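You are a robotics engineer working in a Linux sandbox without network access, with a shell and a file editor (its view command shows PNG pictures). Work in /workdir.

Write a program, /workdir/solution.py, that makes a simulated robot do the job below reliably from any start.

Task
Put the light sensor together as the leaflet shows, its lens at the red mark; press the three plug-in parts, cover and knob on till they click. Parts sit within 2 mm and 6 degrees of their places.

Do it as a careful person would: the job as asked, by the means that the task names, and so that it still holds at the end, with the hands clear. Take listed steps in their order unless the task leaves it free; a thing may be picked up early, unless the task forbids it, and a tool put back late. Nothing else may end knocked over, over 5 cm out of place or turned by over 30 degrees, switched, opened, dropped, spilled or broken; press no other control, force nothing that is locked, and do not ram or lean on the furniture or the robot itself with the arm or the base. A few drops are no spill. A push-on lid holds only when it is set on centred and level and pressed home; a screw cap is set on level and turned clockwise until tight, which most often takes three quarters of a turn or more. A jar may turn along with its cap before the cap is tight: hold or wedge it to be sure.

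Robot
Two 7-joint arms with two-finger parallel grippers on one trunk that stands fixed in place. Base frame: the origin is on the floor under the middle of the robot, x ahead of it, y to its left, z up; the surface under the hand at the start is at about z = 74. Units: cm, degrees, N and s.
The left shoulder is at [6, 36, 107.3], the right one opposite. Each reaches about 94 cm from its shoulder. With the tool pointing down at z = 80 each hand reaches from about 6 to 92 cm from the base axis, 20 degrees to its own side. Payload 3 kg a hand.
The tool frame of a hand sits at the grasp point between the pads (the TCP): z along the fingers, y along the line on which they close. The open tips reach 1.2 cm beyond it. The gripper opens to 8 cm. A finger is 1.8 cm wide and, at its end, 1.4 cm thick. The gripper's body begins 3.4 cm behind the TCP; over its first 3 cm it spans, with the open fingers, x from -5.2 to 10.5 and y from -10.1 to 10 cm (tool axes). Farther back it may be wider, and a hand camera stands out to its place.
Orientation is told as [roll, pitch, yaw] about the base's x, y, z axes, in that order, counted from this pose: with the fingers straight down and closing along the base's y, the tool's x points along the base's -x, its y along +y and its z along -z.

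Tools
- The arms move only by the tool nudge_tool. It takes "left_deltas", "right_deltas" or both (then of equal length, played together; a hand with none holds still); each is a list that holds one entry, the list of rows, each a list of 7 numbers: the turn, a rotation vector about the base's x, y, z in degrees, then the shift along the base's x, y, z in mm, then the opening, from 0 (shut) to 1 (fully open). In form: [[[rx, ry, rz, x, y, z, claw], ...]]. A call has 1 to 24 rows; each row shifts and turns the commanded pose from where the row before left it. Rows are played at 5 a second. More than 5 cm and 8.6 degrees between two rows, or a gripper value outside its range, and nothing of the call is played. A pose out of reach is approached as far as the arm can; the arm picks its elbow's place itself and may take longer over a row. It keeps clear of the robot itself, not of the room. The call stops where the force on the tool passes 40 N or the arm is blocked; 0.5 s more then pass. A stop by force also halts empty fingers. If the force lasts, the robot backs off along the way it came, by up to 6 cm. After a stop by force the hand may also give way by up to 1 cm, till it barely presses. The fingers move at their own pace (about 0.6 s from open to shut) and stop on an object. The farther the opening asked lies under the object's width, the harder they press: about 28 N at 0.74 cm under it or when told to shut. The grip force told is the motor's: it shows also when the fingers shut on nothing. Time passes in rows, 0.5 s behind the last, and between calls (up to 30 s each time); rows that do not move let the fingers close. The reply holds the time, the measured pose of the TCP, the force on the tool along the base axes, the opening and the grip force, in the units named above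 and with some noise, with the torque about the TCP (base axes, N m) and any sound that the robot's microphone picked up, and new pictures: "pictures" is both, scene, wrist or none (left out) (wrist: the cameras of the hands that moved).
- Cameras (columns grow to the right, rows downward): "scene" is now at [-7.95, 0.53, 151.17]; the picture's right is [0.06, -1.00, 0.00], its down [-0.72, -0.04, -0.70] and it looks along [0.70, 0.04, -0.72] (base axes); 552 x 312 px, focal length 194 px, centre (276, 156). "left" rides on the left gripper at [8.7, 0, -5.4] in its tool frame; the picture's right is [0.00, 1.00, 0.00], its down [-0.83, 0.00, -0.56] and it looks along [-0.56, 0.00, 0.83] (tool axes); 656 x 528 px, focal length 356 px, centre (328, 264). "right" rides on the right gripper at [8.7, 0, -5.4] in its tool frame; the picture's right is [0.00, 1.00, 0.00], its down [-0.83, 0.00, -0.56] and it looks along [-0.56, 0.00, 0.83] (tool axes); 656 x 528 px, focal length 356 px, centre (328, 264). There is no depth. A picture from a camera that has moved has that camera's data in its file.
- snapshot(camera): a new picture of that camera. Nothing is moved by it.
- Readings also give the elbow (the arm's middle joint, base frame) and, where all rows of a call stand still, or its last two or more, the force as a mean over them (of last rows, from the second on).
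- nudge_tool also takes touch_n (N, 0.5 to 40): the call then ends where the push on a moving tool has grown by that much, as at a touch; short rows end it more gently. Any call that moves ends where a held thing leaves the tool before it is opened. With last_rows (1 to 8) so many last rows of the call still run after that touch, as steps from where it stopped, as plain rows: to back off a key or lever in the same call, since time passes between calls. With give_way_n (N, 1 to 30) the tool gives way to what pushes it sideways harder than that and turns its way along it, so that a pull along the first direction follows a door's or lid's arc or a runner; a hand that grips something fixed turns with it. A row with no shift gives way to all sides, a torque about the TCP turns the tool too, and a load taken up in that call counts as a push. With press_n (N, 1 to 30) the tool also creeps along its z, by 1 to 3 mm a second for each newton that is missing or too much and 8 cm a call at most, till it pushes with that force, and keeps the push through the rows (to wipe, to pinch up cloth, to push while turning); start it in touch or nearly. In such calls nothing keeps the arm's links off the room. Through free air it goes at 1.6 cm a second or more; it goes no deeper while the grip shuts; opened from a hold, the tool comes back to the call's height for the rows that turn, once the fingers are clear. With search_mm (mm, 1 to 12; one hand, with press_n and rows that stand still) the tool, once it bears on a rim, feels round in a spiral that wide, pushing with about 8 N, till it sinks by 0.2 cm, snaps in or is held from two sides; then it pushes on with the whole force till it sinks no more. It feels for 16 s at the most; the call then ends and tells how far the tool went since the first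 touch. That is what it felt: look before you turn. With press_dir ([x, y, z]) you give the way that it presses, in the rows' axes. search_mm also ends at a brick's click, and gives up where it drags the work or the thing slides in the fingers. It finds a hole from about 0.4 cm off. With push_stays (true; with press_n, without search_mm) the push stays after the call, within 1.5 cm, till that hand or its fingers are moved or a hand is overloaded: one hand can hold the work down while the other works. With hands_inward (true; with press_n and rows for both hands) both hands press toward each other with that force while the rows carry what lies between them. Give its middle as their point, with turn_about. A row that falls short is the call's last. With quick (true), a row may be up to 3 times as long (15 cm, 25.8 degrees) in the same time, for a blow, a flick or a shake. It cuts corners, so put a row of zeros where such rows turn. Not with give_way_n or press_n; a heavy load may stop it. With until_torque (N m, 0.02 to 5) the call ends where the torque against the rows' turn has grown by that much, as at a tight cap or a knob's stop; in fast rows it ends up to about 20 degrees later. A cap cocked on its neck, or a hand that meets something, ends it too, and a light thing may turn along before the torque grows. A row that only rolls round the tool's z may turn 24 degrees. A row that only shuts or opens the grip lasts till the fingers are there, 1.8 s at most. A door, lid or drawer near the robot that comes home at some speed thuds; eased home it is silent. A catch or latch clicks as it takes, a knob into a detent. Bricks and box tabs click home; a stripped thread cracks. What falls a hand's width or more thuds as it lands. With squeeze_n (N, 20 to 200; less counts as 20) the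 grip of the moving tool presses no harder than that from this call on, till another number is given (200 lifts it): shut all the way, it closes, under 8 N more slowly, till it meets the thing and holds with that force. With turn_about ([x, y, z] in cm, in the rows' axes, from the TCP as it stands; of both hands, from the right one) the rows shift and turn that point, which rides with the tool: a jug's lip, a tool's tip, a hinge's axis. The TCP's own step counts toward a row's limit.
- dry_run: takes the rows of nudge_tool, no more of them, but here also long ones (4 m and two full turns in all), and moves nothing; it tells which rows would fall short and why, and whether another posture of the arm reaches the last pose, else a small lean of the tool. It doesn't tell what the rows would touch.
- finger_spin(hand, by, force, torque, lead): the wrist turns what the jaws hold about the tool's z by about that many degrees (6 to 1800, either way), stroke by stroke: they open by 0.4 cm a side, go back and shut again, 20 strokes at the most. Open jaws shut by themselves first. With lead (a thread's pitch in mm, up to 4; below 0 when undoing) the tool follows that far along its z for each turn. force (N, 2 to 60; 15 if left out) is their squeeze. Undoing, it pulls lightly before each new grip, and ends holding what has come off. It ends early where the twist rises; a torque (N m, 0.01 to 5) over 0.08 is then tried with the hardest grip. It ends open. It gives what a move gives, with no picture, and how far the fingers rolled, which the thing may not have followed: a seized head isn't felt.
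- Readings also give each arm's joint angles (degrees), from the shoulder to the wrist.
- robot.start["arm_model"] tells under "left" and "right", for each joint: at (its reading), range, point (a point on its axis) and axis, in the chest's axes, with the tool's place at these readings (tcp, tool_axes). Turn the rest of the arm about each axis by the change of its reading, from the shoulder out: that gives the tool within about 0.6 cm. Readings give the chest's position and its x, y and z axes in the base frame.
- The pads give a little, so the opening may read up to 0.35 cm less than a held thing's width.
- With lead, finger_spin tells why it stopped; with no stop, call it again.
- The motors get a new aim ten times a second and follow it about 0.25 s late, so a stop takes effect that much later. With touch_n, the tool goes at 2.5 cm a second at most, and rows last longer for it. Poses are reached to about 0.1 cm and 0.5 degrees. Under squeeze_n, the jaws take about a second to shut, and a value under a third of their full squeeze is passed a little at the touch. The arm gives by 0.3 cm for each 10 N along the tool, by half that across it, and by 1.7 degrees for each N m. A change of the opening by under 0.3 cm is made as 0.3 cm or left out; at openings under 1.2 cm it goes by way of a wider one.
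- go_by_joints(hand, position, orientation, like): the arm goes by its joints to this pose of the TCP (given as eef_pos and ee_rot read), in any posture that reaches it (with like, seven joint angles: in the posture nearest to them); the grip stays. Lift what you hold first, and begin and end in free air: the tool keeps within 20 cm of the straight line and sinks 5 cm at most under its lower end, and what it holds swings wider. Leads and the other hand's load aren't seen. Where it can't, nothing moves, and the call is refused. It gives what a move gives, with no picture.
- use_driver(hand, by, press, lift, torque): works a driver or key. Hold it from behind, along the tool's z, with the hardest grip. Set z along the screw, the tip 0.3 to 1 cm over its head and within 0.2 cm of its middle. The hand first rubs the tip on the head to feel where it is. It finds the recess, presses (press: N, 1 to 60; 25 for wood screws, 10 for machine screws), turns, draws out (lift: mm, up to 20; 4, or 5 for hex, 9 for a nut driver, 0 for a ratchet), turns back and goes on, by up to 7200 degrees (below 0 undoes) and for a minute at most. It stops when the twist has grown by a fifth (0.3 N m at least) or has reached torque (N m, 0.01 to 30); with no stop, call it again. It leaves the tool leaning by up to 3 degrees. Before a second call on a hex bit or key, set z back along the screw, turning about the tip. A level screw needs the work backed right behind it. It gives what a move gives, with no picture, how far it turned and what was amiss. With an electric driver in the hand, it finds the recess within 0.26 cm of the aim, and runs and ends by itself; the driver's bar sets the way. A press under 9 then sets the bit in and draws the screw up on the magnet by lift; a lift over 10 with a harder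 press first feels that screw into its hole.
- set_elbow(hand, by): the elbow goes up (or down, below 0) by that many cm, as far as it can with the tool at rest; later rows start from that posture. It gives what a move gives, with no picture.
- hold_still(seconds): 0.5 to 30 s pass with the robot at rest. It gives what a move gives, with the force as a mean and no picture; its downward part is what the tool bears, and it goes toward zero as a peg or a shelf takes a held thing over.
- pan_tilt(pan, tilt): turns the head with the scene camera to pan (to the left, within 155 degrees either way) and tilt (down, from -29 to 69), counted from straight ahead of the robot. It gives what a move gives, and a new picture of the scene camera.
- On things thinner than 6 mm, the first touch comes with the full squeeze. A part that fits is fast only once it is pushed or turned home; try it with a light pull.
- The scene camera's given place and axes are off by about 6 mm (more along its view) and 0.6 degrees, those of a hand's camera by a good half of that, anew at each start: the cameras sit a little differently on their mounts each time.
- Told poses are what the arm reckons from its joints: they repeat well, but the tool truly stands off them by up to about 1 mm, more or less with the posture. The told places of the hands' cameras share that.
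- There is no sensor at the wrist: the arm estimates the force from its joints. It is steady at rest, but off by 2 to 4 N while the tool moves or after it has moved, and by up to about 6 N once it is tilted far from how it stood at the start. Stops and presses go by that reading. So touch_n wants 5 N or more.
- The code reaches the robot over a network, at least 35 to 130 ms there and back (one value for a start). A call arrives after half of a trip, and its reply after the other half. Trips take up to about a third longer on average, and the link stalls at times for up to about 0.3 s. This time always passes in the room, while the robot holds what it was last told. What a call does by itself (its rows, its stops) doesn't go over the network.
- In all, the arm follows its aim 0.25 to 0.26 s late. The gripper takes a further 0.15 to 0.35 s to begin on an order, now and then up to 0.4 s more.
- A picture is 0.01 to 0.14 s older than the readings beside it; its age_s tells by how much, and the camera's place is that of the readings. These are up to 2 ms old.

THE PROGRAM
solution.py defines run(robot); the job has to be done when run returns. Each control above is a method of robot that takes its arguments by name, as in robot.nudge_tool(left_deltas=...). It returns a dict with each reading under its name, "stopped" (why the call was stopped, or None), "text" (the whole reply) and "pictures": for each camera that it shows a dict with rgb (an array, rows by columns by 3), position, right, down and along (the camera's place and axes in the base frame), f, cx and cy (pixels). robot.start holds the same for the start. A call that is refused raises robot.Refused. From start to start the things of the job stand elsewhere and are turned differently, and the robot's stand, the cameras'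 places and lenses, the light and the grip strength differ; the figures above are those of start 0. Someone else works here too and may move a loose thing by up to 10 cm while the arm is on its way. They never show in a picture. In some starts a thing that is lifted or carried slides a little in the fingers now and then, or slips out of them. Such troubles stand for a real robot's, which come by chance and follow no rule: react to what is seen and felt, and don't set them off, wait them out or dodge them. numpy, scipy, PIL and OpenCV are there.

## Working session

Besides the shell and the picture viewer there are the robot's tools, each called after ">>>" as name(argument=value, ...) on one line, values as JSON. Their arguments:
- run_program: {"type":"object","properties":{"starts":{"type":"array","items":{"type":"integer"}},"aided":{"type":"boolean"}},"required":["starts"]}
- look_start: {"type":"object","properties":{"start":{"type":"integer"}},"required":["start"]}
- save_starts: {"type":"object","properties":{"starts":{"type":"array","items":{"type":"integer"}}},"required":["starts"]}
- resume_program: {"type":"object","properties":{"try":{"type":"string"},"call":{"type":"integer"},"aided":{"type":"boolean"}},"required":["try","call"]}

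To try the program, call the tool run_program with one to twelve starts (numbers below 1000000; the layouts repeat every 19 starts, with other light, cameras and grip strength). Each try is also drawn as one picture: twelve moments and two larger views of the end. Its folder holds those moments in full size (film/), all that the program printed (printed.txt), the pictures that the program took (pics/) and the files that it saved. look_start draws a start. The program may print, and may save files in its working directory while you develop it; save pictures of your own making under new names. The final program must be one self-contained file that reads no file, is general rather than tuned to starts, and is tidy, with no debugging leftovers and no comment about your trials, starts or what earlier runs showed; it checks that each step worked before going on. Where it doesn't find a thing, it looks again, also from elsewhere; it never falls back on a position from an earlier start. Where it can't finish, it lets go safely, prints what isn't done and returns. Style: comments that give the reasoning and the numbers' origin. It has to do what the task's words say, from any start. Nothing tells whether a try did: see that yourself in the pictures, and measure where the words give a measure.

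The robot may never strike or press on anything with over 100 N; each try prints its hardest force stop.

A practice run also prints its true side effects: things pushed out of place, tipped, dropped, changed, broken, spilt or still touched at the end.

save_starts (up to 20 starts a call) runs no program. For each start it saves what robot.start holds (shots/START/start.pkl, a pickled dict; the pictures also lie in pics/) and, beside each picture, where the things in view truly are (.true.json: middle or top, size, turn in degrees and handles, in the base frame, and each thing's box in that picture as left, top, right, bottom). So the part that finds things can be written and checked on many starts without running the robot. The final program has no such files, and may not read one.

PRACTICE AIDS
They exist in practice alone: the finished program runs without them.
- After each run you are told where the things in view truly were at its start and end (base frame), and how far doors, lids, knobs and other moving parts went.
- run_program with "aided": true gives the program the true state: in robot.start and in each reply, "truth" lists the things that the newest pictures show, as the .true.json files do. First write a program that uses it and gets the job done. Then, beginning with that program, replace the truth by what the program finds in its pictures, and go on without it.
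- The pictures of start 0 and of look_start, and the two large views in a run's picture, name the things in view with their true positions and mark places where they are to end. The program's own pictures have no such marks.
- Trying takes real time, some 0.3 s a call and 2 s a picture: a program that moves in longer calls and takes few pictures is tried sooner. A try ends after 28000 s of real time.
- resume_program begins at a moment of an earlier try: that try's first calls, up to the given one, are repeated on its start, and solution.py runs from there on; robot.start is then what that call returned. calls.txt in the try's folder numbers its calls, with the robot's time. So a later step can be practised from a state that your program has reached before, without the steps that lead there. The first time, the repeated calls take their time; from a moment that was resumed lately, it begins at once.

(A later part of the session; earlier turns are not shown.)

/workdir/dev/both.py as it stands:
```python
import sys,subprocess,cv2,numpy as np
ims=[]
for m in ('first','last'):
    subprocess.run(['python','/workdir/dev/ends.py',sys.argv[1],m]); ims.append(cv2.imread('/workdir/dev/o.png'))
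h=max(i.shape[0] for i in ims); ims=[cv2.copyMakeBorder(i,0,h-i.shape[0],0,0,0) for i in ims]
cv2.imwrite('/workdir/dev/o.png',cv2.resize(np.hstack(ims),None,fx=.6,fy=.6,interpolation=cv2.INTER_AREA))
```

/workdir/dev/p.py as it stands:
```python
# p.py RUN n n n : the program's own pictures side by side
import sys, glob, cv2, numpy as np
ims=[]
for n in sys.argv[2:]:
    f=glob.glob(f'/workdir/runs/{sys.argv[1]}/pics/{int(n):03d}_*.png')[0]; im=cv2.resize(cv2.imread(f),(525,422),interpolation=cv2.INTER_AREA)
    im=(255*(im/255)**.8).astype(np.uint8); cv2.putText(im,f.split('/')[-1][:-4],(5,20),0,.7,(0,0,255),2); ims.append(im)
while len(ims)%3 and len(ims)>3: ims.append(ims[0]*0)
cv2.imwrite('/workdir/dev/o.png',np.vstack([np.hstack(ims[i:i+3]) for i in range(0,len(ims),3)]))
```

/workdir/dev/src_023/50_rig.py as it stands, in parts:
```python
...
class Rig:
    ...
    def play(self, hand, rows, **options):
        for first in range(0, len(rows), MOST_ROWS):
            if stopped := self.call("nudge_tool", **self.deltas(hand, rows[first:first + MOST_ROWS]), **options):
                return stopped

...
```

View /workdir/dev/o.png

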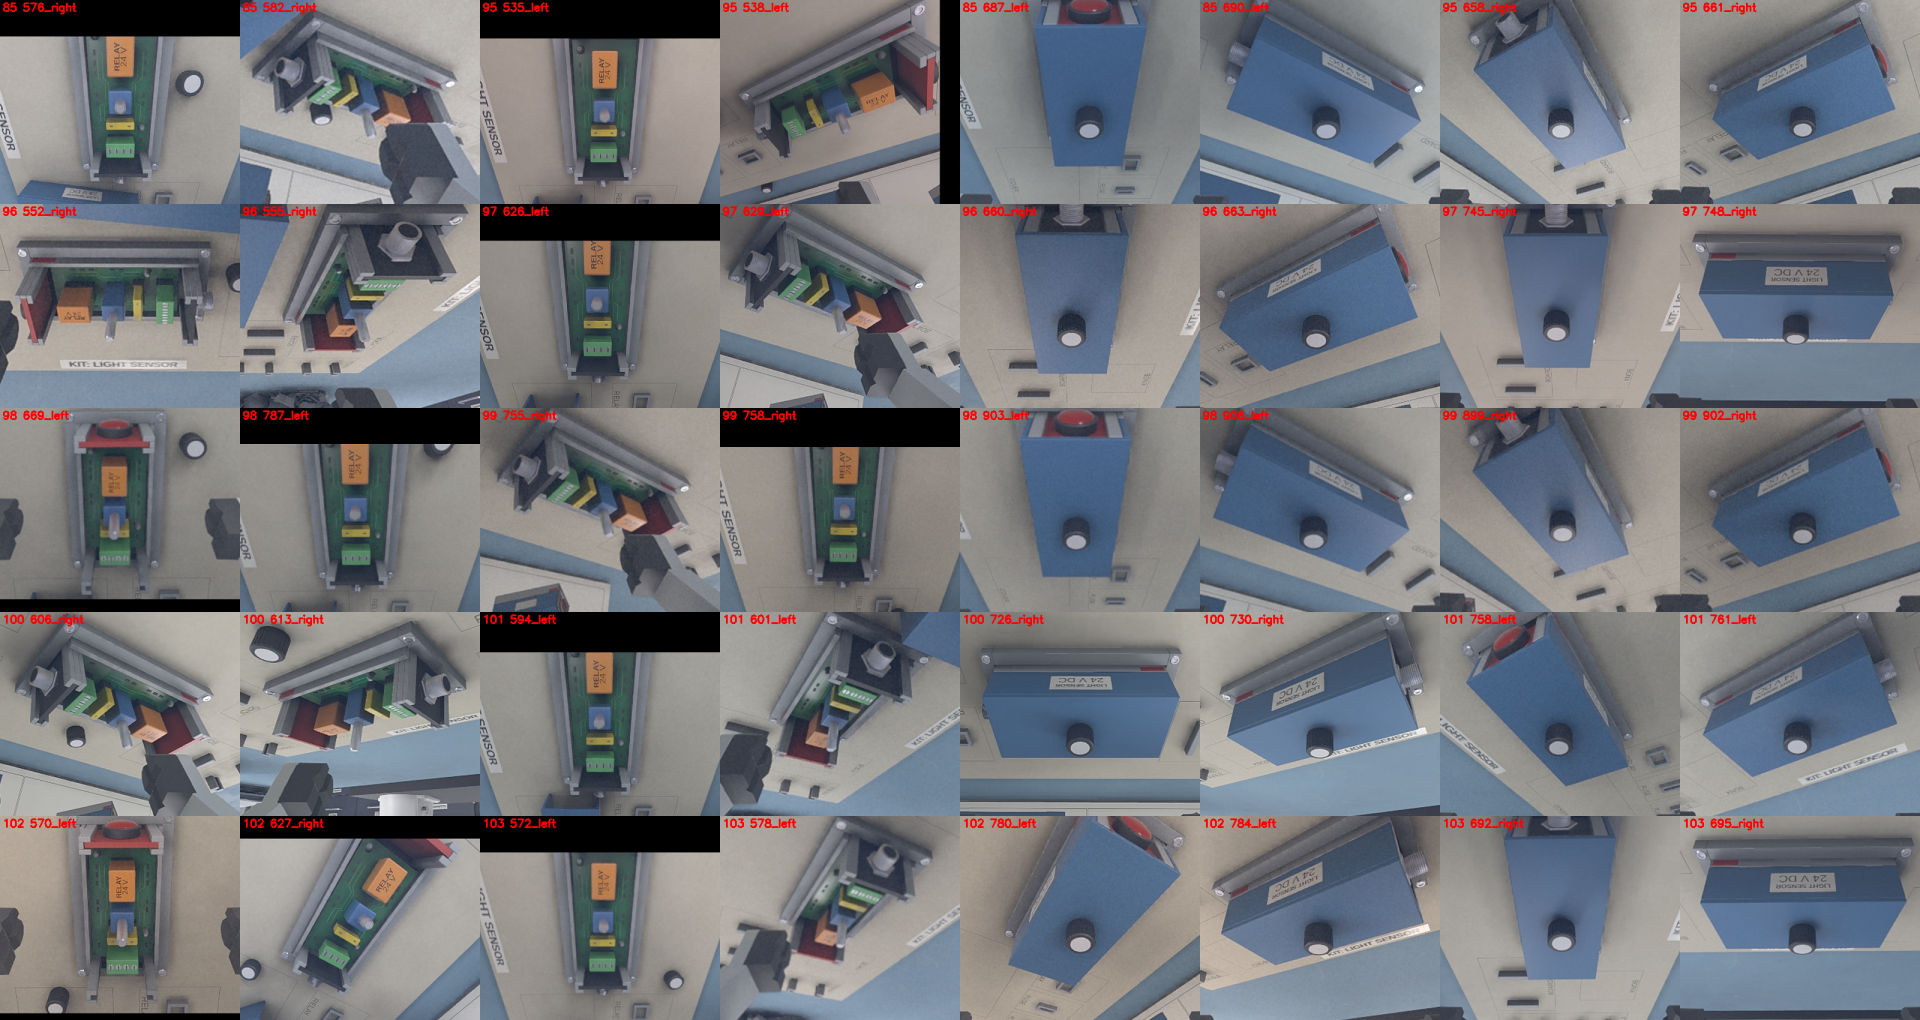

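>>> run_program(starts=[104,105,106,107,108,109,110,111,112,113])

```text
start 104: the program ran to its end; ended at 1086 s after 673 calls; force stops 0; side effects: none; picture: runs/024_start104/film.png
truly, at the start (base frame, cm): lens panel middle [79.1, -0.3, 75.2], turned -178.0 degrees; socket panel middle [63.0, 22.2, 75.7], turned 160.0 degrees; circuit board middle [75.5, 16.4, 76.9], turned 177.0 degrees; relay middle [75.6, 8.5, 75.5], turned -136.0 degrees; blade fuse middle [79.7, 11.3, 75.1], turned -3.0 degrees; terminal plug middle [69.4, -14.9, 75.3], turned 115.0 degrees; sensor cover middle [65.0, -7.3, 76.1], turned 171.0 degrees; trimmer knob middle [73.9, 4.9, 75.4], turned -87.0 degrees; yellow cloth middle [61.6, -42.9, 75.7], its own corners [[71.7, -40.4, 74.8], [69.6, -48.4, 74.1], [56.4, -46.5, 74.1], [56.7, -32.9, 74.1]], 29% lying open; sensor base middle [69.0, 4.0, 76.7], turned -90.0 degrees; sensor kit board middle [69.0, 4.0, 75.1], turned -90.0 degrees
truly, at the end (base frame, cm): lens panel middle [69.1, 9.3, 76.8], turned -90.0 degrees; sensor cover middle [69.1, 4.0, 77.6], turned 90.0 degrees; trimmer knob middle [69.0, 4.0, 79.7], turned -94.0 degrees; grey t-shirt middle [65.7, 51.8, 78.3], its own corners (two of the hem, then the upper outer ends) [[66.6, 42.3, 74.4], [63.8, 52.8, 74.2], [78.7, 43.7, 75.2], [59.7, 44.8, 74.1]], the middle of its top edge [68.9, 62.8, 74.4], 12% lying open; yellow cloth middle [61.6, -42.9, 75.7], its own corners [[71.7, -40.4, 74.8], [69.6, -48.4, 74.1], [56.4, -46.5, 74.1], [56.7, -32.9, 74.1]], 29% lying open; folded grey t-shirt middle [50.3, 78.1, 76.9], turned -89.0 degrees; folded grey t-shirt middle [50.9, 78.8, 75.0], turned -91.0 degrees
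board: in its place
relay: in its place, with a click
fuse: in its place, with a click
plug: in its place, with a click
lens panel: in its place
socket panel: the socket panel isn't where it was thought to be
socket panel: in its place
cover: in its place, with a click
knob: in its place, with a click

start 105: the program ran to its end; ended at 1238 s after 719 calls; force stops 0; side effects: none; picture: runs/024_start105/film.png
truly, at the start (base frame, cm): lens panel middle [70.5, 6.6, 75.2], turned 84.0 degrees; socket panel middle [61.1, 4.9, 75.7], turned 53.0 degrees; circuit board middle [73.6, -6.9, 76.9], turned -87.0 degrees; relay middle [62.6, 8.7, 75.5], turned -60.0 degrees; blade fuse middle [66.5, -16.1, 75.1], turned -77.0 degrees; terminal plug middle [71.4, -17.7, 75.3], turned -89.0 degrees; sensor cover middle [60.6, -23.0, 76.1], turned 96.0 degrees; trimmer knob middle [74.6, 1.5, 75.4], turned 168.0 degrees; yellow cloth middle [56.6, -52.9, 75.7], its own corners [[66.7, -50.4, 74.8], [64.7, -58.4, 74.1], [51.4, -56.5, 74.1], [51.7, -42.9, 74.1]], 29% lying open; sensor base middle [64.0, -6.0, 76.7], turned -90.0 degrees; sensor kit board middle [64.0, -6.0, 75.1], turned -90.0 degrees; sensor leaflet middle [90.9, 1.8, 87.3], turned -93.0 degrees; grey t-shirt middle [60.7, 41.7, 78.4], its own corners (two of the hem, then the upper outer ends) [[61.6, 32.3, 74.4], [58.8, 42.8, 74.2], [73.6, 33.7, 75.2], [54.7, 34.8, 74.1]], the middle of its top edge [63.9, 52.8, 74.4], 12% lying open
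truly, at the end (base frame, cm): circuit board middle [64.1, -6.1, 77.7], turned -90.0 degrees; sensor cover middle [64.1, -6.0, 77.6], turned 90.0 degrees; trimmer knob middle [64.1, -6.1, 79.7], turned 51.0 degrees; grey t-shirt middle [60.7, 41.7, 78.4], its own corners (two of the hem, then the upper outer ends) [[61.6, 32.3, 74.4], [58.8, 42.8, 74.2], [73.6, 33.7, 75.2], [54.7, 34.8, 74.1]], the middle of its top edge [63.9, 52.8, 74.4], 12% lying open; yellow cloth middle [56.6, -52.9, 75.7], its own corners [[66.7, -50.4, 74.8], [64.7, -58.4, 74.1], [51.4, -56.5, 74.1], [51.7, -42.9, 74.1]], 29% lying open; folded grey t-shirt middle [45.3, 68.1, 76.9], turned -89.0 degrees; folded grey t-shirt middle [45.9, 68.8, 75.0], turned -91.0 degrees
board: in its place
relay: in its place, with a click
fuse: in its place, with a click
plug: in its place, with a click
lens panel: in its place
socket panel: in its place
cover: in its place, with a click
knob: in its place, with a click

start 106: the program ran to its end; ended at 1404 s after 845 calls; force stops 0; side effects: none; picture: runs/024_start106/film.png
truly, at the start (base frame, cm): lens panel middle [74.3, 16.7, 75.2], turned 7.0 degrees; socket panel middle [78.1, 14.4, 75.7], turned -2.0 degrees; circuit board middle [65.3, 12.1, 76.9], turned -161.0 degrees; relay middle [74.2, 3.1, 75.5], turned -21.0 degrees; blade fuse middle [78.5, -22.8, 75.1], turned 37.0 degrees; terminal plug middle [78.3, -2.7, 75.3], turned 2.0 degrees; sensor cover middle [64.3, -21.2, 76.1], turned -103.0 degrees; trimmer knob middle [78.4, -14.1, 75.4], turned -177.0 degrees; grey t-shirt middle [65.7, 46.7, 78.4], its own corners (two of the hem, then the upper outer ends) [[66.6, 37.3, 74.4], [63.8, 47.8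, 74.2], [78.6, 38.7, 75.2], [59.7, 39.8, 74.1]], the middle of its top edge [68.9, 57.8, 74.4], 12% lying open; yellow cloth middle [61.6, -47.9, 75.7], its own corners [[71.7, -45.4, 74.8], [69.6, -53.4, 74.1], [56.4, -51.5, 74.1], [56.7, -37.9, 74.1]], 29% lying open; sensor base middle [69.0, -1.0, 76.7], turned -90.0 degrees; sensor kit board middle [69.0, -1.0, 75.1], turned -90.0 degrees
truly, at the end (base frame, cm): socket panel middle [69.1, -6.6, 76.8], turned -90.0 degrees; sensor cover middle [69.1, -1.0, 77.6], turned -90.0 degrees; grey t-shirt middle [65.7, 46.7, 78.4], its own corners (two of the hem, then the upper outer ends) [[66.6, 37.3, 74.4], [63.8, 47.8, 74.2], [78.6, 38.7, 75.2], [59.7, 39.8, 74.1]], the middle of its top edge [68.9, 57.8, 74.4], 12% lying open; yellow cloth middle [61.6, -47.9, 75.7], its own corners [[71.7, -45.4, 74.8], [69.6, -53.4, 74.1], [56.4, -51.5, 74.1], [56.7, -37.9, 74.1]], 29% lying open; folded grey t-shirt middle [50.3, 73.1, 76.9], turned -89.0 degrees; folded grey t-shirt middle [50.9, 73.8, 75.0], turned -91.0 degrees
board: in its place
relay: in its place, with a click
fuse: in its place, with a click
plug: the right arm can't reach there
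plug: the right arm can't reach there
plug: the right arm can't reach there
plug: the right arm can't reach there
plug: in its place, with a click
lens panel: in its place
socket panel: in its place
cover: in its place, with a click
knob: the knob has moved
knob: the knob isn't where it was thought to be
knob: in its place, with a click

start 107: the program ran to its end; ended at 1194 s after 713 calls; force stops 0; side effects: none; picture: runs/024_start107/film.png
truly, at the start (base frame, cm): lens panel middle [76.7, 10.0, 75.2], turned 60.0 degrees; socket panel middle [65.0, 23.8, 76.5], turned -90.0 degrees; circuit board middle [75.0, 18.4, 77.6], turned -144.0 degrees; relay middle [67.0, 13.7, 75.5], turned 3.0 degrees; blade fuse middle [75.5, -2.3, 75.1], turned 138.0 degrees; terminal plug middle [81.7, -4.2, 74.5], turned -30.0 degrees; sensor cover middle [64.8, -15.9, 76.1], turned -146.0 degrees; trimmer knob middle [71.8, -6.3, 75.4], turned 124.0 degrees; grey t-shirt middle [65.7, 51.7, 78.4], its own corners (two of the hem, then the upper outer ends) [[66.5, 42.3, 74.4], [63.8, 52.8, 74.2], [78.6, 43.7, 75.2], [59.7, 44.8, 74.1]], the middle of its top edge [68.9, 62.8, 74.4], 12% lying open; sensor base middle [69.0, 4.0, 76.7], turned -90.0 degrees; sensor kit board middle [69.0, 4.0, 75.1], turned -90.0 degrees; yellow cloth middle [61.6, -42.9, 75.7], its own corners [[71.7, -40.4, 74.8], [69.6, -48.4, 74.1], [56.4, -46.5, 74.1], [56.7, -32.9, 74.1]], 29% lying open; sensor leaflet middle [94.3, 7.0, 87.3], turned -92.0 degrees
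truly, at the end (base frame, cm): lens panel middle [69.1, 9.4, 76.8], turned -90.0 degrees; socket panel middle [69.1, -1.6, 76.8], turned -90.0 degrees; circuit board middle [69.1, 4.1, 77.7], turned -90.0 degrees; relay middle [69.1, 6.5, 77.0], turned 90.0 degrees; blade fuse middle [69.1, 2.5, 76.8], turned -90.0 degrees; terminal plug middle [69.1, 0.8, 76.9], turned 90.0 degrees; sensor cover middle [69.1, 4.1, 77.6], turned -90.0 degrees; trimmer knob middle [69.1, 4.1, 79.7], turned -129.0 degrees; grey t-shirt middle [65.7, 51.7, 78.4], its own corners (two of the hem, then the upper outer ends) [[66.5, 42.3, 74.4], [63.8, 52.8, 74.2], [78.6, 43.7, 75.2], [59.7, 44.8, 74.1]], the middle of its top edge [68.9, 62.8, 74.4], 12% lying open; yellow cloth middle [61.6, -42.9, 75.7], its own corners [[71.7, -40.4, 74.8], [69.6, -48.4, 74.1], [56.4, -46.5, 74.1], [56.7, -32.9, 74.1]], 29% lying open; folded grey t-shirt middle [50.3, 78.1, 76.9], turned -89.0 degrees; folded grey t-shirt middle [50.9, 78.8, 75.0], turned -91.0 degrees
board: in its place
relay: in its place, with a click
fuse: in its place, with a click
plug: in its place, with a click
lens panel: in its place
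socket panel: in its place
cover: in its place, with a click
knob: in its place, with a click

start 108: the program ran to its end; ended at 989 s after 609 calls; force stops 0; side effects: none; picture: runs/024_start108/film.png
truly, at the start (base frame, cm): lens panel middle [78.5, 19.9, 76.5], turned -90.0 degrees; socket panel middle [71.1, 12.6, 75.7], turned -50.0 degrees; circuit board middle [78.5, 11.5, 77.7], turned -90.0 degrees; relay middle [81.1, -17.1, 75.5], turned -88.0 degrees; blade fuse middle [84.5, 8.3, 75.1], turned -16.0 degrees; terminal plug middle [76.1, -20.4, 75.3], turned -70.0 degrees; sensor cover middle [72.6, -14.0, 76.1], turned -15.0 degrees; trimmer knob middle [79.8, -5.8, 75.4], turned -124.0 degrees; sensor base middle [74.0, -1.0, 76.7], turned -90.0 degrees; sensor kit board middle [74.0, -1.0, 75.1], turned -90.0 degrees; grey t-shirt middle [70.7, 46.7, 78.4], its own corners (two of the hem, then the upper outer ends) [[71.6, 37.3, 74.4], [68.8, 47.7, 74.2], [83.6, 38.6, 75.2], [64.8, 39.8, 74.1]], the middle of its top edge [74.0, 57.7, 74.4], 12% lying open; yellow cloth middle [66.6, -48.0, 75.7], its own corners [[76.7, -45.4, 74.8], [74.6, -53.5, 74.1], [61.4, -51.5, 74.1], [61.7, -37.9, 74.1]], 29% lying open
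truly, at the end (base frame, cm): lens panel middle [74.1, 4.3, 76.8], turned -90.0 degrees; socket panel middle [74.0, -6.6, 76.8], turned -90.0 degrees; circuit board middle [74.0, -1.0, 77.7], turned -90.0 degrees; relay middle [74.0, 1.4, 77.0], turned 90.0 degrees; blade fuse middle [74.0, -2.6, 76.8], turned 90.0 degrees; terminal plug middle [74.0, -4.3, 76.9], turned -90.0 degrees; sensor cover middle [74.0, -1.0, 77.6], turned 90.0 degrees; trimmer knob middle [74.0, -1.0, 79.7], turned -147.0 degrees; grey t-shirt middle [70.7, 46.7, 78.4], its own corners (two of the hem, then the upper outer ends) [[71.6, 37.3, 74.4], [68.8, 47.7, 74.2], [83.6, 38.6, 75.2], [64.8, 39.8, 74.1]], the middle of its top edge [74.0, 57.7, 74.4], 12% lying open; yellow cloth middle [66.6, -48.0, 75.7], its own corners [[76.7, -45.4, 74.8], [74.6, -53.5, 74.1], [61.4, -51.5, 74.1], [61.7, -37.9, 74.1]], 29% lying open; folded grey t-shirt middle [55.4, 73.1, 76.9], turned -89.0 degrees; folded grey t-shirt middle [55.9, 73.7, 75.0], turned -91.0 degrees
board: in its place
relay: in its place, with a click
fuse: in its place, with a click
plug: in its place, with a click
lens panel: in its place
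socket panel: in its place
cover: in its place, with a click
knob: in its place, with a click

start 109: the program ran to its end; ended at 1163 s after 696 calls; force stops 0; side effects: none; picture: runs/024_start109/film.png
truly, at the start (base frame, cm): lens panel middle [70.4, -2.2, 75.2], turned -140.0 degrees; socket panel middle [65.1, 13.8, 75.7], turned 23.0 degrees; circuit board middle [72.7, 14.5, 77.3], turned 174.0 degrees; relay middle [74.8, -11.9, 75.5], turned -142.0 degrees; blade fuse middle [69.6, -13.7, 75.1], turned -164.0 degrees; terminal plug middle [73.0, -15.5, 75.3], turned -79.0 degrees; sensor cover middle [59.6, -21.9, 76.1], turned -176.0 degrees; trimmer knob middle [69.7, 6.9, 75.4], turned 101.0 degrees; yellow cloth middle [56.6, -47.9, 75.7], its own corners [[66.7, -45.4, 74.8], [64.6, -53.4, 74.1], [51.4, -51.5, 74.1], [51.7, -37.9, 74.1]], 29% lying open; sensor base middle [64.0, -1.0, 76.7], turned -90.0 degrees; sensor kit board middle [64.0, -1.0, 75.1], turned -90.0 degrees
truly, at the end (base frame, cm): socket panel middle [64.1, -6.7, 76.8], turned -90.0 degrees; sensor cover middle [64.1, -1.0, 77.6], turned -90.0 degrees; trimmer knob middle [64.1, -1.0, 79.7], turned 79.0 degrees; grey t-shirt middle [60.7, 46.7, 78.4], its own corners (two of the hem, then the upper outer ends) [[61.6, 37.3, 74.4], [58.8, 47.8, 74.2], [73.6, 38.7, 75.2], [54.7, 39.8, 74.1]], the middle of its top edge [63.9, 57.8, 74.4], 12% lying open; yellow cloth middle [56.6, -47.9, 75.7], its own corners [[66.7, -45.4, 74.8], [64.6, -53.4, 74.1], [51.4, -51.5, 74.1], [51.7, -37.9, 74.1]], 29% lying open; folded grey t-shirt middle [45.3, 73.1, 76.9], turned -89.0 degrees; folded grey t-shirt middle [45.9, 73.8, 75.0], turned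 -91.0 degrees
board: in its place
relay: in its place, with a click
fuse: in its place, with a click
plug: in its place, with a click
lens panel: in its place
socket panel: in its place
cover: in its place, with a click
knob: in its place, with a click

start 110: the program ran to its end; ended at 1180 s after 697 calls; force stops 0; side effects: none; picture: runs/024_start110/film.png
truly, at the start (base frame, cm): lens panel middle [79.7, -0.1, 75.2], turned -176.0 degrees; socket panel middle [65.0, 23.8, 76.5], turned -90.0 degrees; circuit board middle [68.2, 16.4, 76.9], turned 1.0 degrees; relay middle [82.0, 13.7, 74.7], turned -77.0 degrees; blade fuse middle [79.2, -5.3, 75.1], turned -80.0 degrees; terminal plug middle [79.7, 4.9, 75.3], turned -8.0 degrees; sensor cover middle [65.4, -12.1, 76.1], turned -116.0 degrees; trimmer knob middle [63.8, 11.3, 75.4], turned -166.0 degrees; grey t-shirt middle [65.7, 51.7, 78.4], its own corners (two of the hem, then the upper outer ends) [[66.6, 42.3, 74.4], [63.8, 52.7, 74.2], [78.6, 43.6, 75.2], [59.8, 44.8, 74.1]], the middle of its top edge [69.0, 62.7, 74.4], 12% lying open; yellow cloth middle [61.6, -43.0, 75.7], its own corners [[71.7, -40.4, 74.8], [69.6, -48.5, 74.1], [56.4, -46.5, 74.1], [56.7, -32.9, 74.1]], 29% lying open; sensor base middle [69.0, 4.0, 76.7], turned -90.0 degrees; sensor kit board middle [69.0, 4.0, 75.1], turned -90.0 degrees
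truly, at the end (base frame, cm): lens panel middle [69.1, 9.4, 76.8], turned -90.0 degrees; circuit board middle [69.1, 4.0, 77.7], turned -90.0 degrees; sensor cover middle [69.1, 4.1, 77.6], turned -90.0 degrees; trimmer knob middle [69.1, 4.0, 79.7], turned -127.0 degrees; grey t-shirt middle [65.7, 51.7, 78.4], its own corners (two of the hem, then the upper outer ends) [[66.6, 42.3, 74.4], [63.8, 52.7, 74.2], [78.6, 43.6, 75.2], [59.8, 44.8, 74.1]], the middle of its top edge [69.0, 62.7, 74.4], 12% lying open; yellow cloth middle [61.6, -43.0, 75.7], its own corners [[71.7, -40.4, 74.8], [69.6, -48.5, 74.1], [56.4, -46.5, 74.1], [56.7, -32.9, 74.1]], 29% lying open; folded grey t-shirt middle [50.4, 78.1, 76.9], turned -89.0 degrees; folded grey t-shirt middle [50.9, 78.7, 75.0], turned -91.0 degrees
board: in its place
relay: in its place, with a click
fuse: in its place, with a click
plug: in its place, with a click
lens panel: in its place
socket panel: in its place
cover: in its place, with a click
knob: in its place, with a click

start 111: the program ran to its end; ended at 1238 s after 717 calls; force stops 0; side effects: none; picture: runs/024_start111/film.png
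truly, at the start (base frame, cm): lens panel middle [63.7, 6.3, 75.2], turned 3.0 degrees; socket panel middle [79.4, 14.7, 75.7], turned -18.0 degrees; circuit board middle [73.5, 16.5, 77.7], turned -90.0 degrees; relay middle [66.6, -7.0, 75.5], turned 104.0 degrees; blade fuse middle [73.8, -2.8, 75.1], turned 52.0 degrees; terminal plug middle [81.2, 0.7, 74.9], turned 16.0 degrees; sensor cover middle [65.9, -16.6, 76.1], turned 71.0 degrees; trimmer knob middle [75.2, 9.1, 75.4], turned -73.0 degrees; sensor base middle [69.0, 4.0, 76.7], turned -90.0 degrees; sensor kit board middle [69.0, 4.0, 75.1], turned -90.0 degrees; yellow cloth middle [61.6, -43.0, 75.7], its own corners [[71.7, -40.4, 74.8], [69.6, -48.5, 74.1], [56.4, -46.5, 74.1], [56.7, -32.9, 74.1]], 29% lying open; grey t-shirt middle [65.7, 51.7, 78.4], its own corners (two of the hem, then the upper outer ends) [[66.6, 42.3, 74.4], [63.8, 52.7, 74.2], [78.6, 43.6, 75.2], [59.8, 44.8, 74.1]], the middle of its top edge [69.0, 62.7, 74.4], 12% lying open
truly, at the end (base frame, cm): socket panel middle [69.0, -1.6, 76.8], turned -90.0 degrees; sensor cover middle [69.0, 4.0, 77.6], turned 90.0 degrees; trimmer knob middle [69.0, 4.0, 79.7], turned -141.0 degrees; grey t-shirt middle [65.7, 51.7, 78.4], its own corners (two of the hem, then the upper outer ends) [[66.6, 42.3, 74.4], [63.8, 52.7, 74.2], [78.6, 43.6, 75.2], [59.8, 44.8, 74.1]], the middle of its top edge [69.0, 62.7, 74.4], 12% lying open; yellow cloth middle [61.6, -43.0, 75.7], its own corners [[71.7, -40.4, 74.8], [69.6, -48.5, 74.1], [56.4, -46.5, 74.1], [56.7, -32.9, 74.1]], 29% lying open; folded grey t-shirt middle [50.4, 78.1, 76.9], turned -89.0 degrees; folded grey t-shirt middle [50.9, 78.7, 75.0], turned -91.0 degrees
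board: in its place
relay: in its place, with a click
fuse: the fuse isn't where it was thought to be
fuse: in its place, with a click
plug: the plug isn't where it was thought to be
plug: in its place, with a click
lens panel: in its place
socket panel: in its place
cover: in its place, with a click
knob: in its place, with a click

start 112: the program ran to its end; ended at 1231 s after 741 calls; force stops 0; side effects: none; picture: runs/024_start112/film.png
truly, at the start (base frame, cm): lens panel middle [73.9, 8.3, 75.2], turned -178.0 degrees; socket panel middle [71.5, -3.4, 75.7], turned -61.0 degrees; circuit board middle [65.3, 16.6, 77.4], turned -117.0 degrees; relay middle [71.2, -6.8, 75.5], turned 127.0 degrees; blade fuse middle [73.3, -14.2, 75.1], turned 177.0 degrees; terminal plug middle [76.3, -12.8, 74.5], turned -160.0 degrees; sensor cover middle [59.9, -9.9, 76.1], turned -129.0 degrees; trimmer knob middle [58.8, 22.5, 75.4], turned 11.0 degrees; sensor base middle [64.0, 4.0, 76.7], turned -90.0 degrees; sensor kit board middle [64.0, 4.0, 75.1], turned -90.0 degrees; yellow cloth middle [56.6, -42.9, 75.7], its own corners [[66.7, -40.4, 74.8], [64.6, -48.4, 74.1], [51.4, -46.5, 74.1], [51.7, -32.9, 74.1]], 29% lying open; grey t-shirt middle [60.7, 51.7, 78.4], its own corners (two of the hem, then the upper outer ends) [[61.5, 42.3, 74.4], [58.8, 52.8, 74.2], [73.6, 43.7, 75.2], [54.7, 44.8, 74.1]], the middle of its top edge [63.9, 62.8, 74.4], 12% lying open; sensor leaflet middle [89.9, 8.3, 87.3], turned -93.0 degrees
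truly, at the end (base frame, cm): sensor cover middle [64.1, 4.0, 77.6], turned -90.0 degrees; trimmer knob middle [64.1, 3.9, 79.7], turned 96.0 degrees; grey t-shirt middle [60.7, 51.7, 78.4], its own corners (two of the hem, then the upper outer ends) [[61.5, 42.3, 74.4], [58.8, 52.8, 74.2], [73.6, 43.7, 75.2], [54.7, 44.8, 74.1]], the middle of its top edge [63.9, 62.8, 74.4], 12% lying open; yellow cloth middle [56.6, -42.9, 75.7], its own corners [[66.7, -40.4, 74.8], [64.6, -48.4, 74.1], [51.4, -46.5, 74.1], [51.7, -32.9, 74.1]], 29% lying open; folded grey t-shirt middle [45.3, 78.1, 76.9], turned -89.0 degrees; folded grey t-shirt middle [45.9, 78.8, 75.0], turned -91.0 degrees
board: in its place
relay: the relay has moved
relay: the relay isn't where it was thought to be
relay: in its place, with a click
fuse: in its place, with a click
plug: in its place, with a click
lens panel: in its place
socket panel: in its place
cover: in its place, with a click
knob: in its place, with a click

start 113: the program ran to its end; ended at 2216 s after 1202 calls; force stops 1, the hardest at 40 N; side effects: none; picture: runs/024_start113/film.png
truly, at the start (base frame, cm): lens panel middle [62.1, 15.9, 75.2], turned 32.0 degrees; socket panel middle [78.6, 19.7, 75.0], turned -177.0 degrees; circuit board middle [68.5, 11.5, 77.7], turned -90.0 degrees; relay middle [71.9, 0.4, 75.5], turned -47.0 degrees; blade fuse middle [72.1, -15.5, 75.1], turned -78.0 degrees; terminal plug middle [68.4, -9.1, 75.3], turned -11.0 degrees; sensor cover middle [59.1, -19.5, 76.1], turned 94.0 degrees; trimmer knob middle [61.8, 7.9, 75.4], turned 169.0 degrees; grey t-shirt middle [60.7, 46.7, 78.4], its own corners (two of the hem, then the upper outer ends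) [[61.6, 37.3, 74.4], [58.8, 47.8, 74.2], [73.6, 38.7, 75.2], [54.7, 39.8, 74.1]], the middle of its top edge [63.9, 57.8, 74.4], 12% lying open; sensor base middle [64.0, -1.0, 76.7], turned -90.0 degrees; yellow cloth middle [56.6, -47.9, 75.7], its own corners [[66.7, -45.4, 74.8], [64.6, -53.4, 74.1], [51.4, -51.5, 74.1], [51.7, -37.9, 74.1]], 29% lying open; sensor kit board middle [64.0, -1.0, 75.1], turned -90.0 degrees
truly, at the end (base frame, cm): lens panel middle [63.9, 4.3, 76.8], turned -90.0 degrees; circuit board middle [63.9, -1.1, 77.7], turned -90.0 degrees; sensor cover middle [63.8, -1.0, 77.6], turned 90.0 degrees; trimmer knob middle [63.9, -1.1, 79.7], turned -99.0 degrees; grey t-shirt middle [60.8, 46.7, 78.3], its own corners (two of the hem, then the upper outer ends) [[61.6, 37.3, 74.4], [58.8, 47.8, 74.2], [73.7, 38.7, 75.2], [54.7, 39.8, 74.1]], the middle of its top edge [63.9, 57.8, 74.4], 12% lying open; yellow cloth middle [56.6, -47.9, 75.7], its own corners [[66.7, -45.4, 74.8], [64.6, -53.4, 74.1], [51.4, -51.5, 74.1], [51.7, -37.9, 74.1]], 29% lying open; folded grey t-shirt middle [45.3, 73.1, 76.9], turned -89.0 degrees; folded grey t-shirt middle [45.9, 73.8, 75.0], turned -91.0 degrees
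board: in its place
relay: in its place, with a click
fuse: the fingers met something 0.2 cm short of the fuse
fuse: in its place, with a click
plug: in its place, with a click
lens panel: the right hand doesn't see the lens panel
lens panel: in its place
socket panel: the socket panel isn't where it was thought to be
socket panel: the socket panel isn't where it was thought to be
socket panel: the socket panel isn't where it was thought to be
socket panel: the socket panel isn't where it was thought to be
socket panel: the socket panel isn't where it was thought to be
socket panel: the socket panel isn't where it was thought to be
socket panel: the socket panel isn't seen
socket panel: the socket panel has moved
socket panel: stopped in row 8 (left hand): the force on the tool passed its limit at 40 N (the readings are from after the stop); the commanded pose is now the measured one
socket panel: in its place
cover: in its place, with a click
knob: in its place, with a click
```

```bash
cd /workdir && python dev/both.py 024; ls runs/024_start113/pics | grep png | sort -n | awk -F_ '$1>560' | sed 's/.png//; s/_left/l/; s/_right/r/' | tr '\n' ' '; grep -n -i "stop\|force" runs/024_start113/calls.txt | head -5
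```

```text
562l 567l 570l 573l 576l 583r 586r 589r 593r 596r 599r 602r 608l 611l 614l 617l 621l 624l 627l 630l 638r 641r 644r 647r 651r 654r 657r 663l 666l 669l 672l 677l 680l 683l 686l 693r 696r 699r 702r 710l 713l 716l 719l 726r 729r 732r 735r 739r 742r 745r 750l 754l 757l 760l 767r 770r 774r 777r 784l 787l 790l 793l 797l 800l 803l 807l 814r 817r 820r 823r 830l 833l 837l 840l 847r 850r 853r 856r 859r 862r 865r 868r 873r 876r 882l 885l 888l 891l 898r 901r 904r 907r 914l 917l 923l 927l 931l 934l 937l 940l 944l 948l 961l 964l 972l 988l 1003r 1006r 1009r 1012r 1017r 1029r 1035r 1044r 1047r 1051l 1053l 1055l 1075l 1079l 1087l 1098r 1101r 1104r 1107r 1110r 1113r 1116r 1123l 1135l 1138l 1147l 1165l 1168l 1171l 1175l 1178l 1181l 1184l 1190r 1193r 1196r 1199r 1207l 1210l 1213l 1220r 1232r 1235r 1243r 1261r 1264r 1267r 
```

View /workdir/dev/o.png

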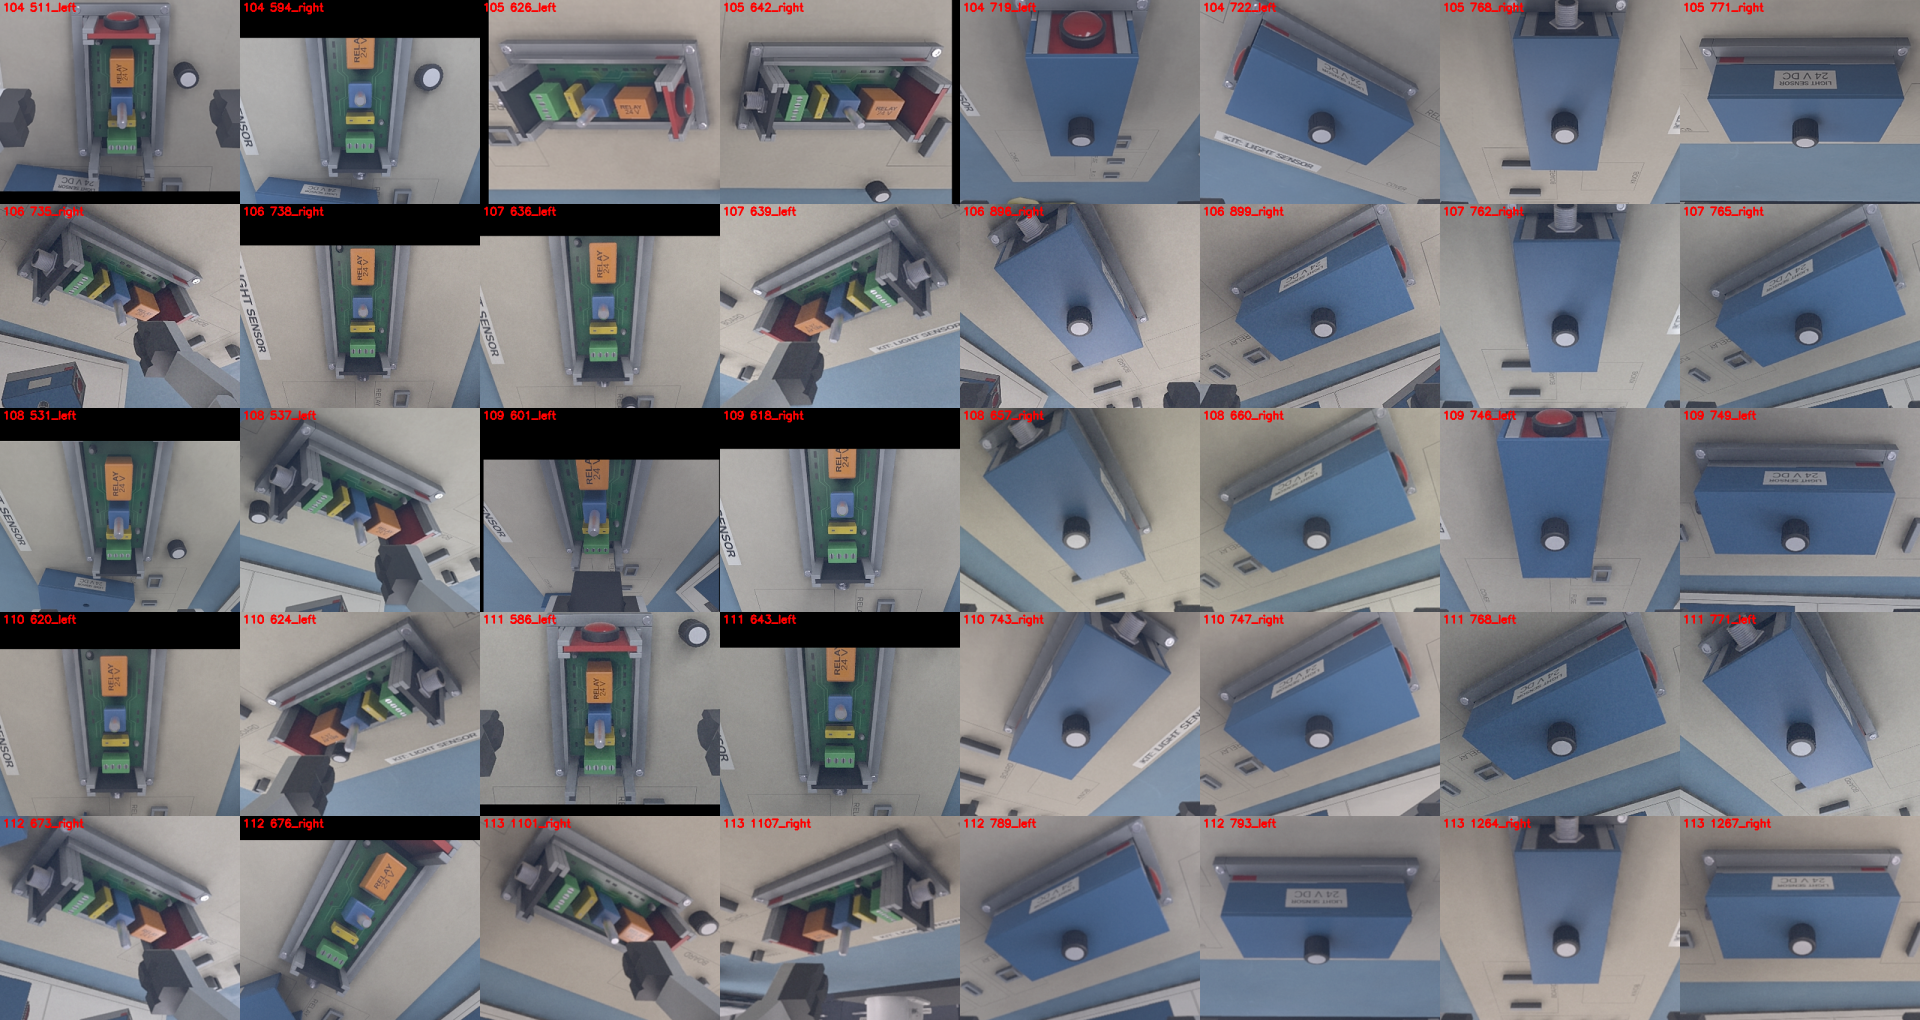

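```bash
cd /workdir && python dev/p.py 024_start113 567 573 621 934 944 948 961 964 972; sed -n 880,960p runs/024_start113/calls.txt | tr '\n' ';' | sed 's/nudge_tool/N/g; s/dry_run/d/g'
```

```text
880 1687.0 s N;881 1688.0 s N;882 1689.0 s N;883 1692.0 s d;884 1697.6 s N;885 1699.3 s N;886 1700.3 s N;887 1702.3 s N;888 1703.6 s N;889 1704.4 s N;890 1705.1 s N;891 1705.9 s N;892 1706.6 s N;893 1707.4 s N;894 1708.1 s N;895 1710.9 s N;896 1712.7 s N;897 1715.2 s N;898 1716.2 s N;899 1716.5 s d;900 1721.4 s N;901 1722.3 s N;902 1723.4 s N;903 1724.2 s N;904 1724.9 s N;905 1725.7 s N;906 1726.4 s N;907 1727.2 s N;908 1727.9 s N;909 1728.9 s N;910 1730.0 s N;911 1730.8 s N;912 1731.5 s N;913 1732.3 s N;914 1733.1 s N;915 1733.8 s N;916 1734.7 s N;917 1736.9 s N;918 1737.7 s N;919 1738.4 s N;920 1739.2 s N;921 1739.9 s N;922 1740.7 s N;923 1741.4 s N;924 1742.2 s N;925 1743.1 s N;926 1744.3 s N;927 1745.1 s N;928 1745.8 s N;929 1746.6 s N;930 1747.3 s N;931 1748.1 s N;932 1753.2 s N;933 1755.4 s N;934 1757.0 s N;935 1757.1 s d;936 1761.8 s N;937 1764.5 s go_by_joints;938 1764.7 s d;939 1768.8 s N;940 1769.8 s N;941 1770.1 s d;942 1774.9 s N;943 1775.8 s N;944 1776.2 s d;945 1779.9 s N;946 1780.9 s N;947 1781.1 s d;948 1784.1 s N;949 1785.0 s N;950 1790.3 s d;951 1796.3 s N;952 1797.5 s N;953 1798.4 s N;954 1800.8 s N;955 1802.5 s N;956 1803.2 s N;957 1804.0 s N;958 1804.7 s N;959 1805.5 s N;960 1806.2 s N;
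```

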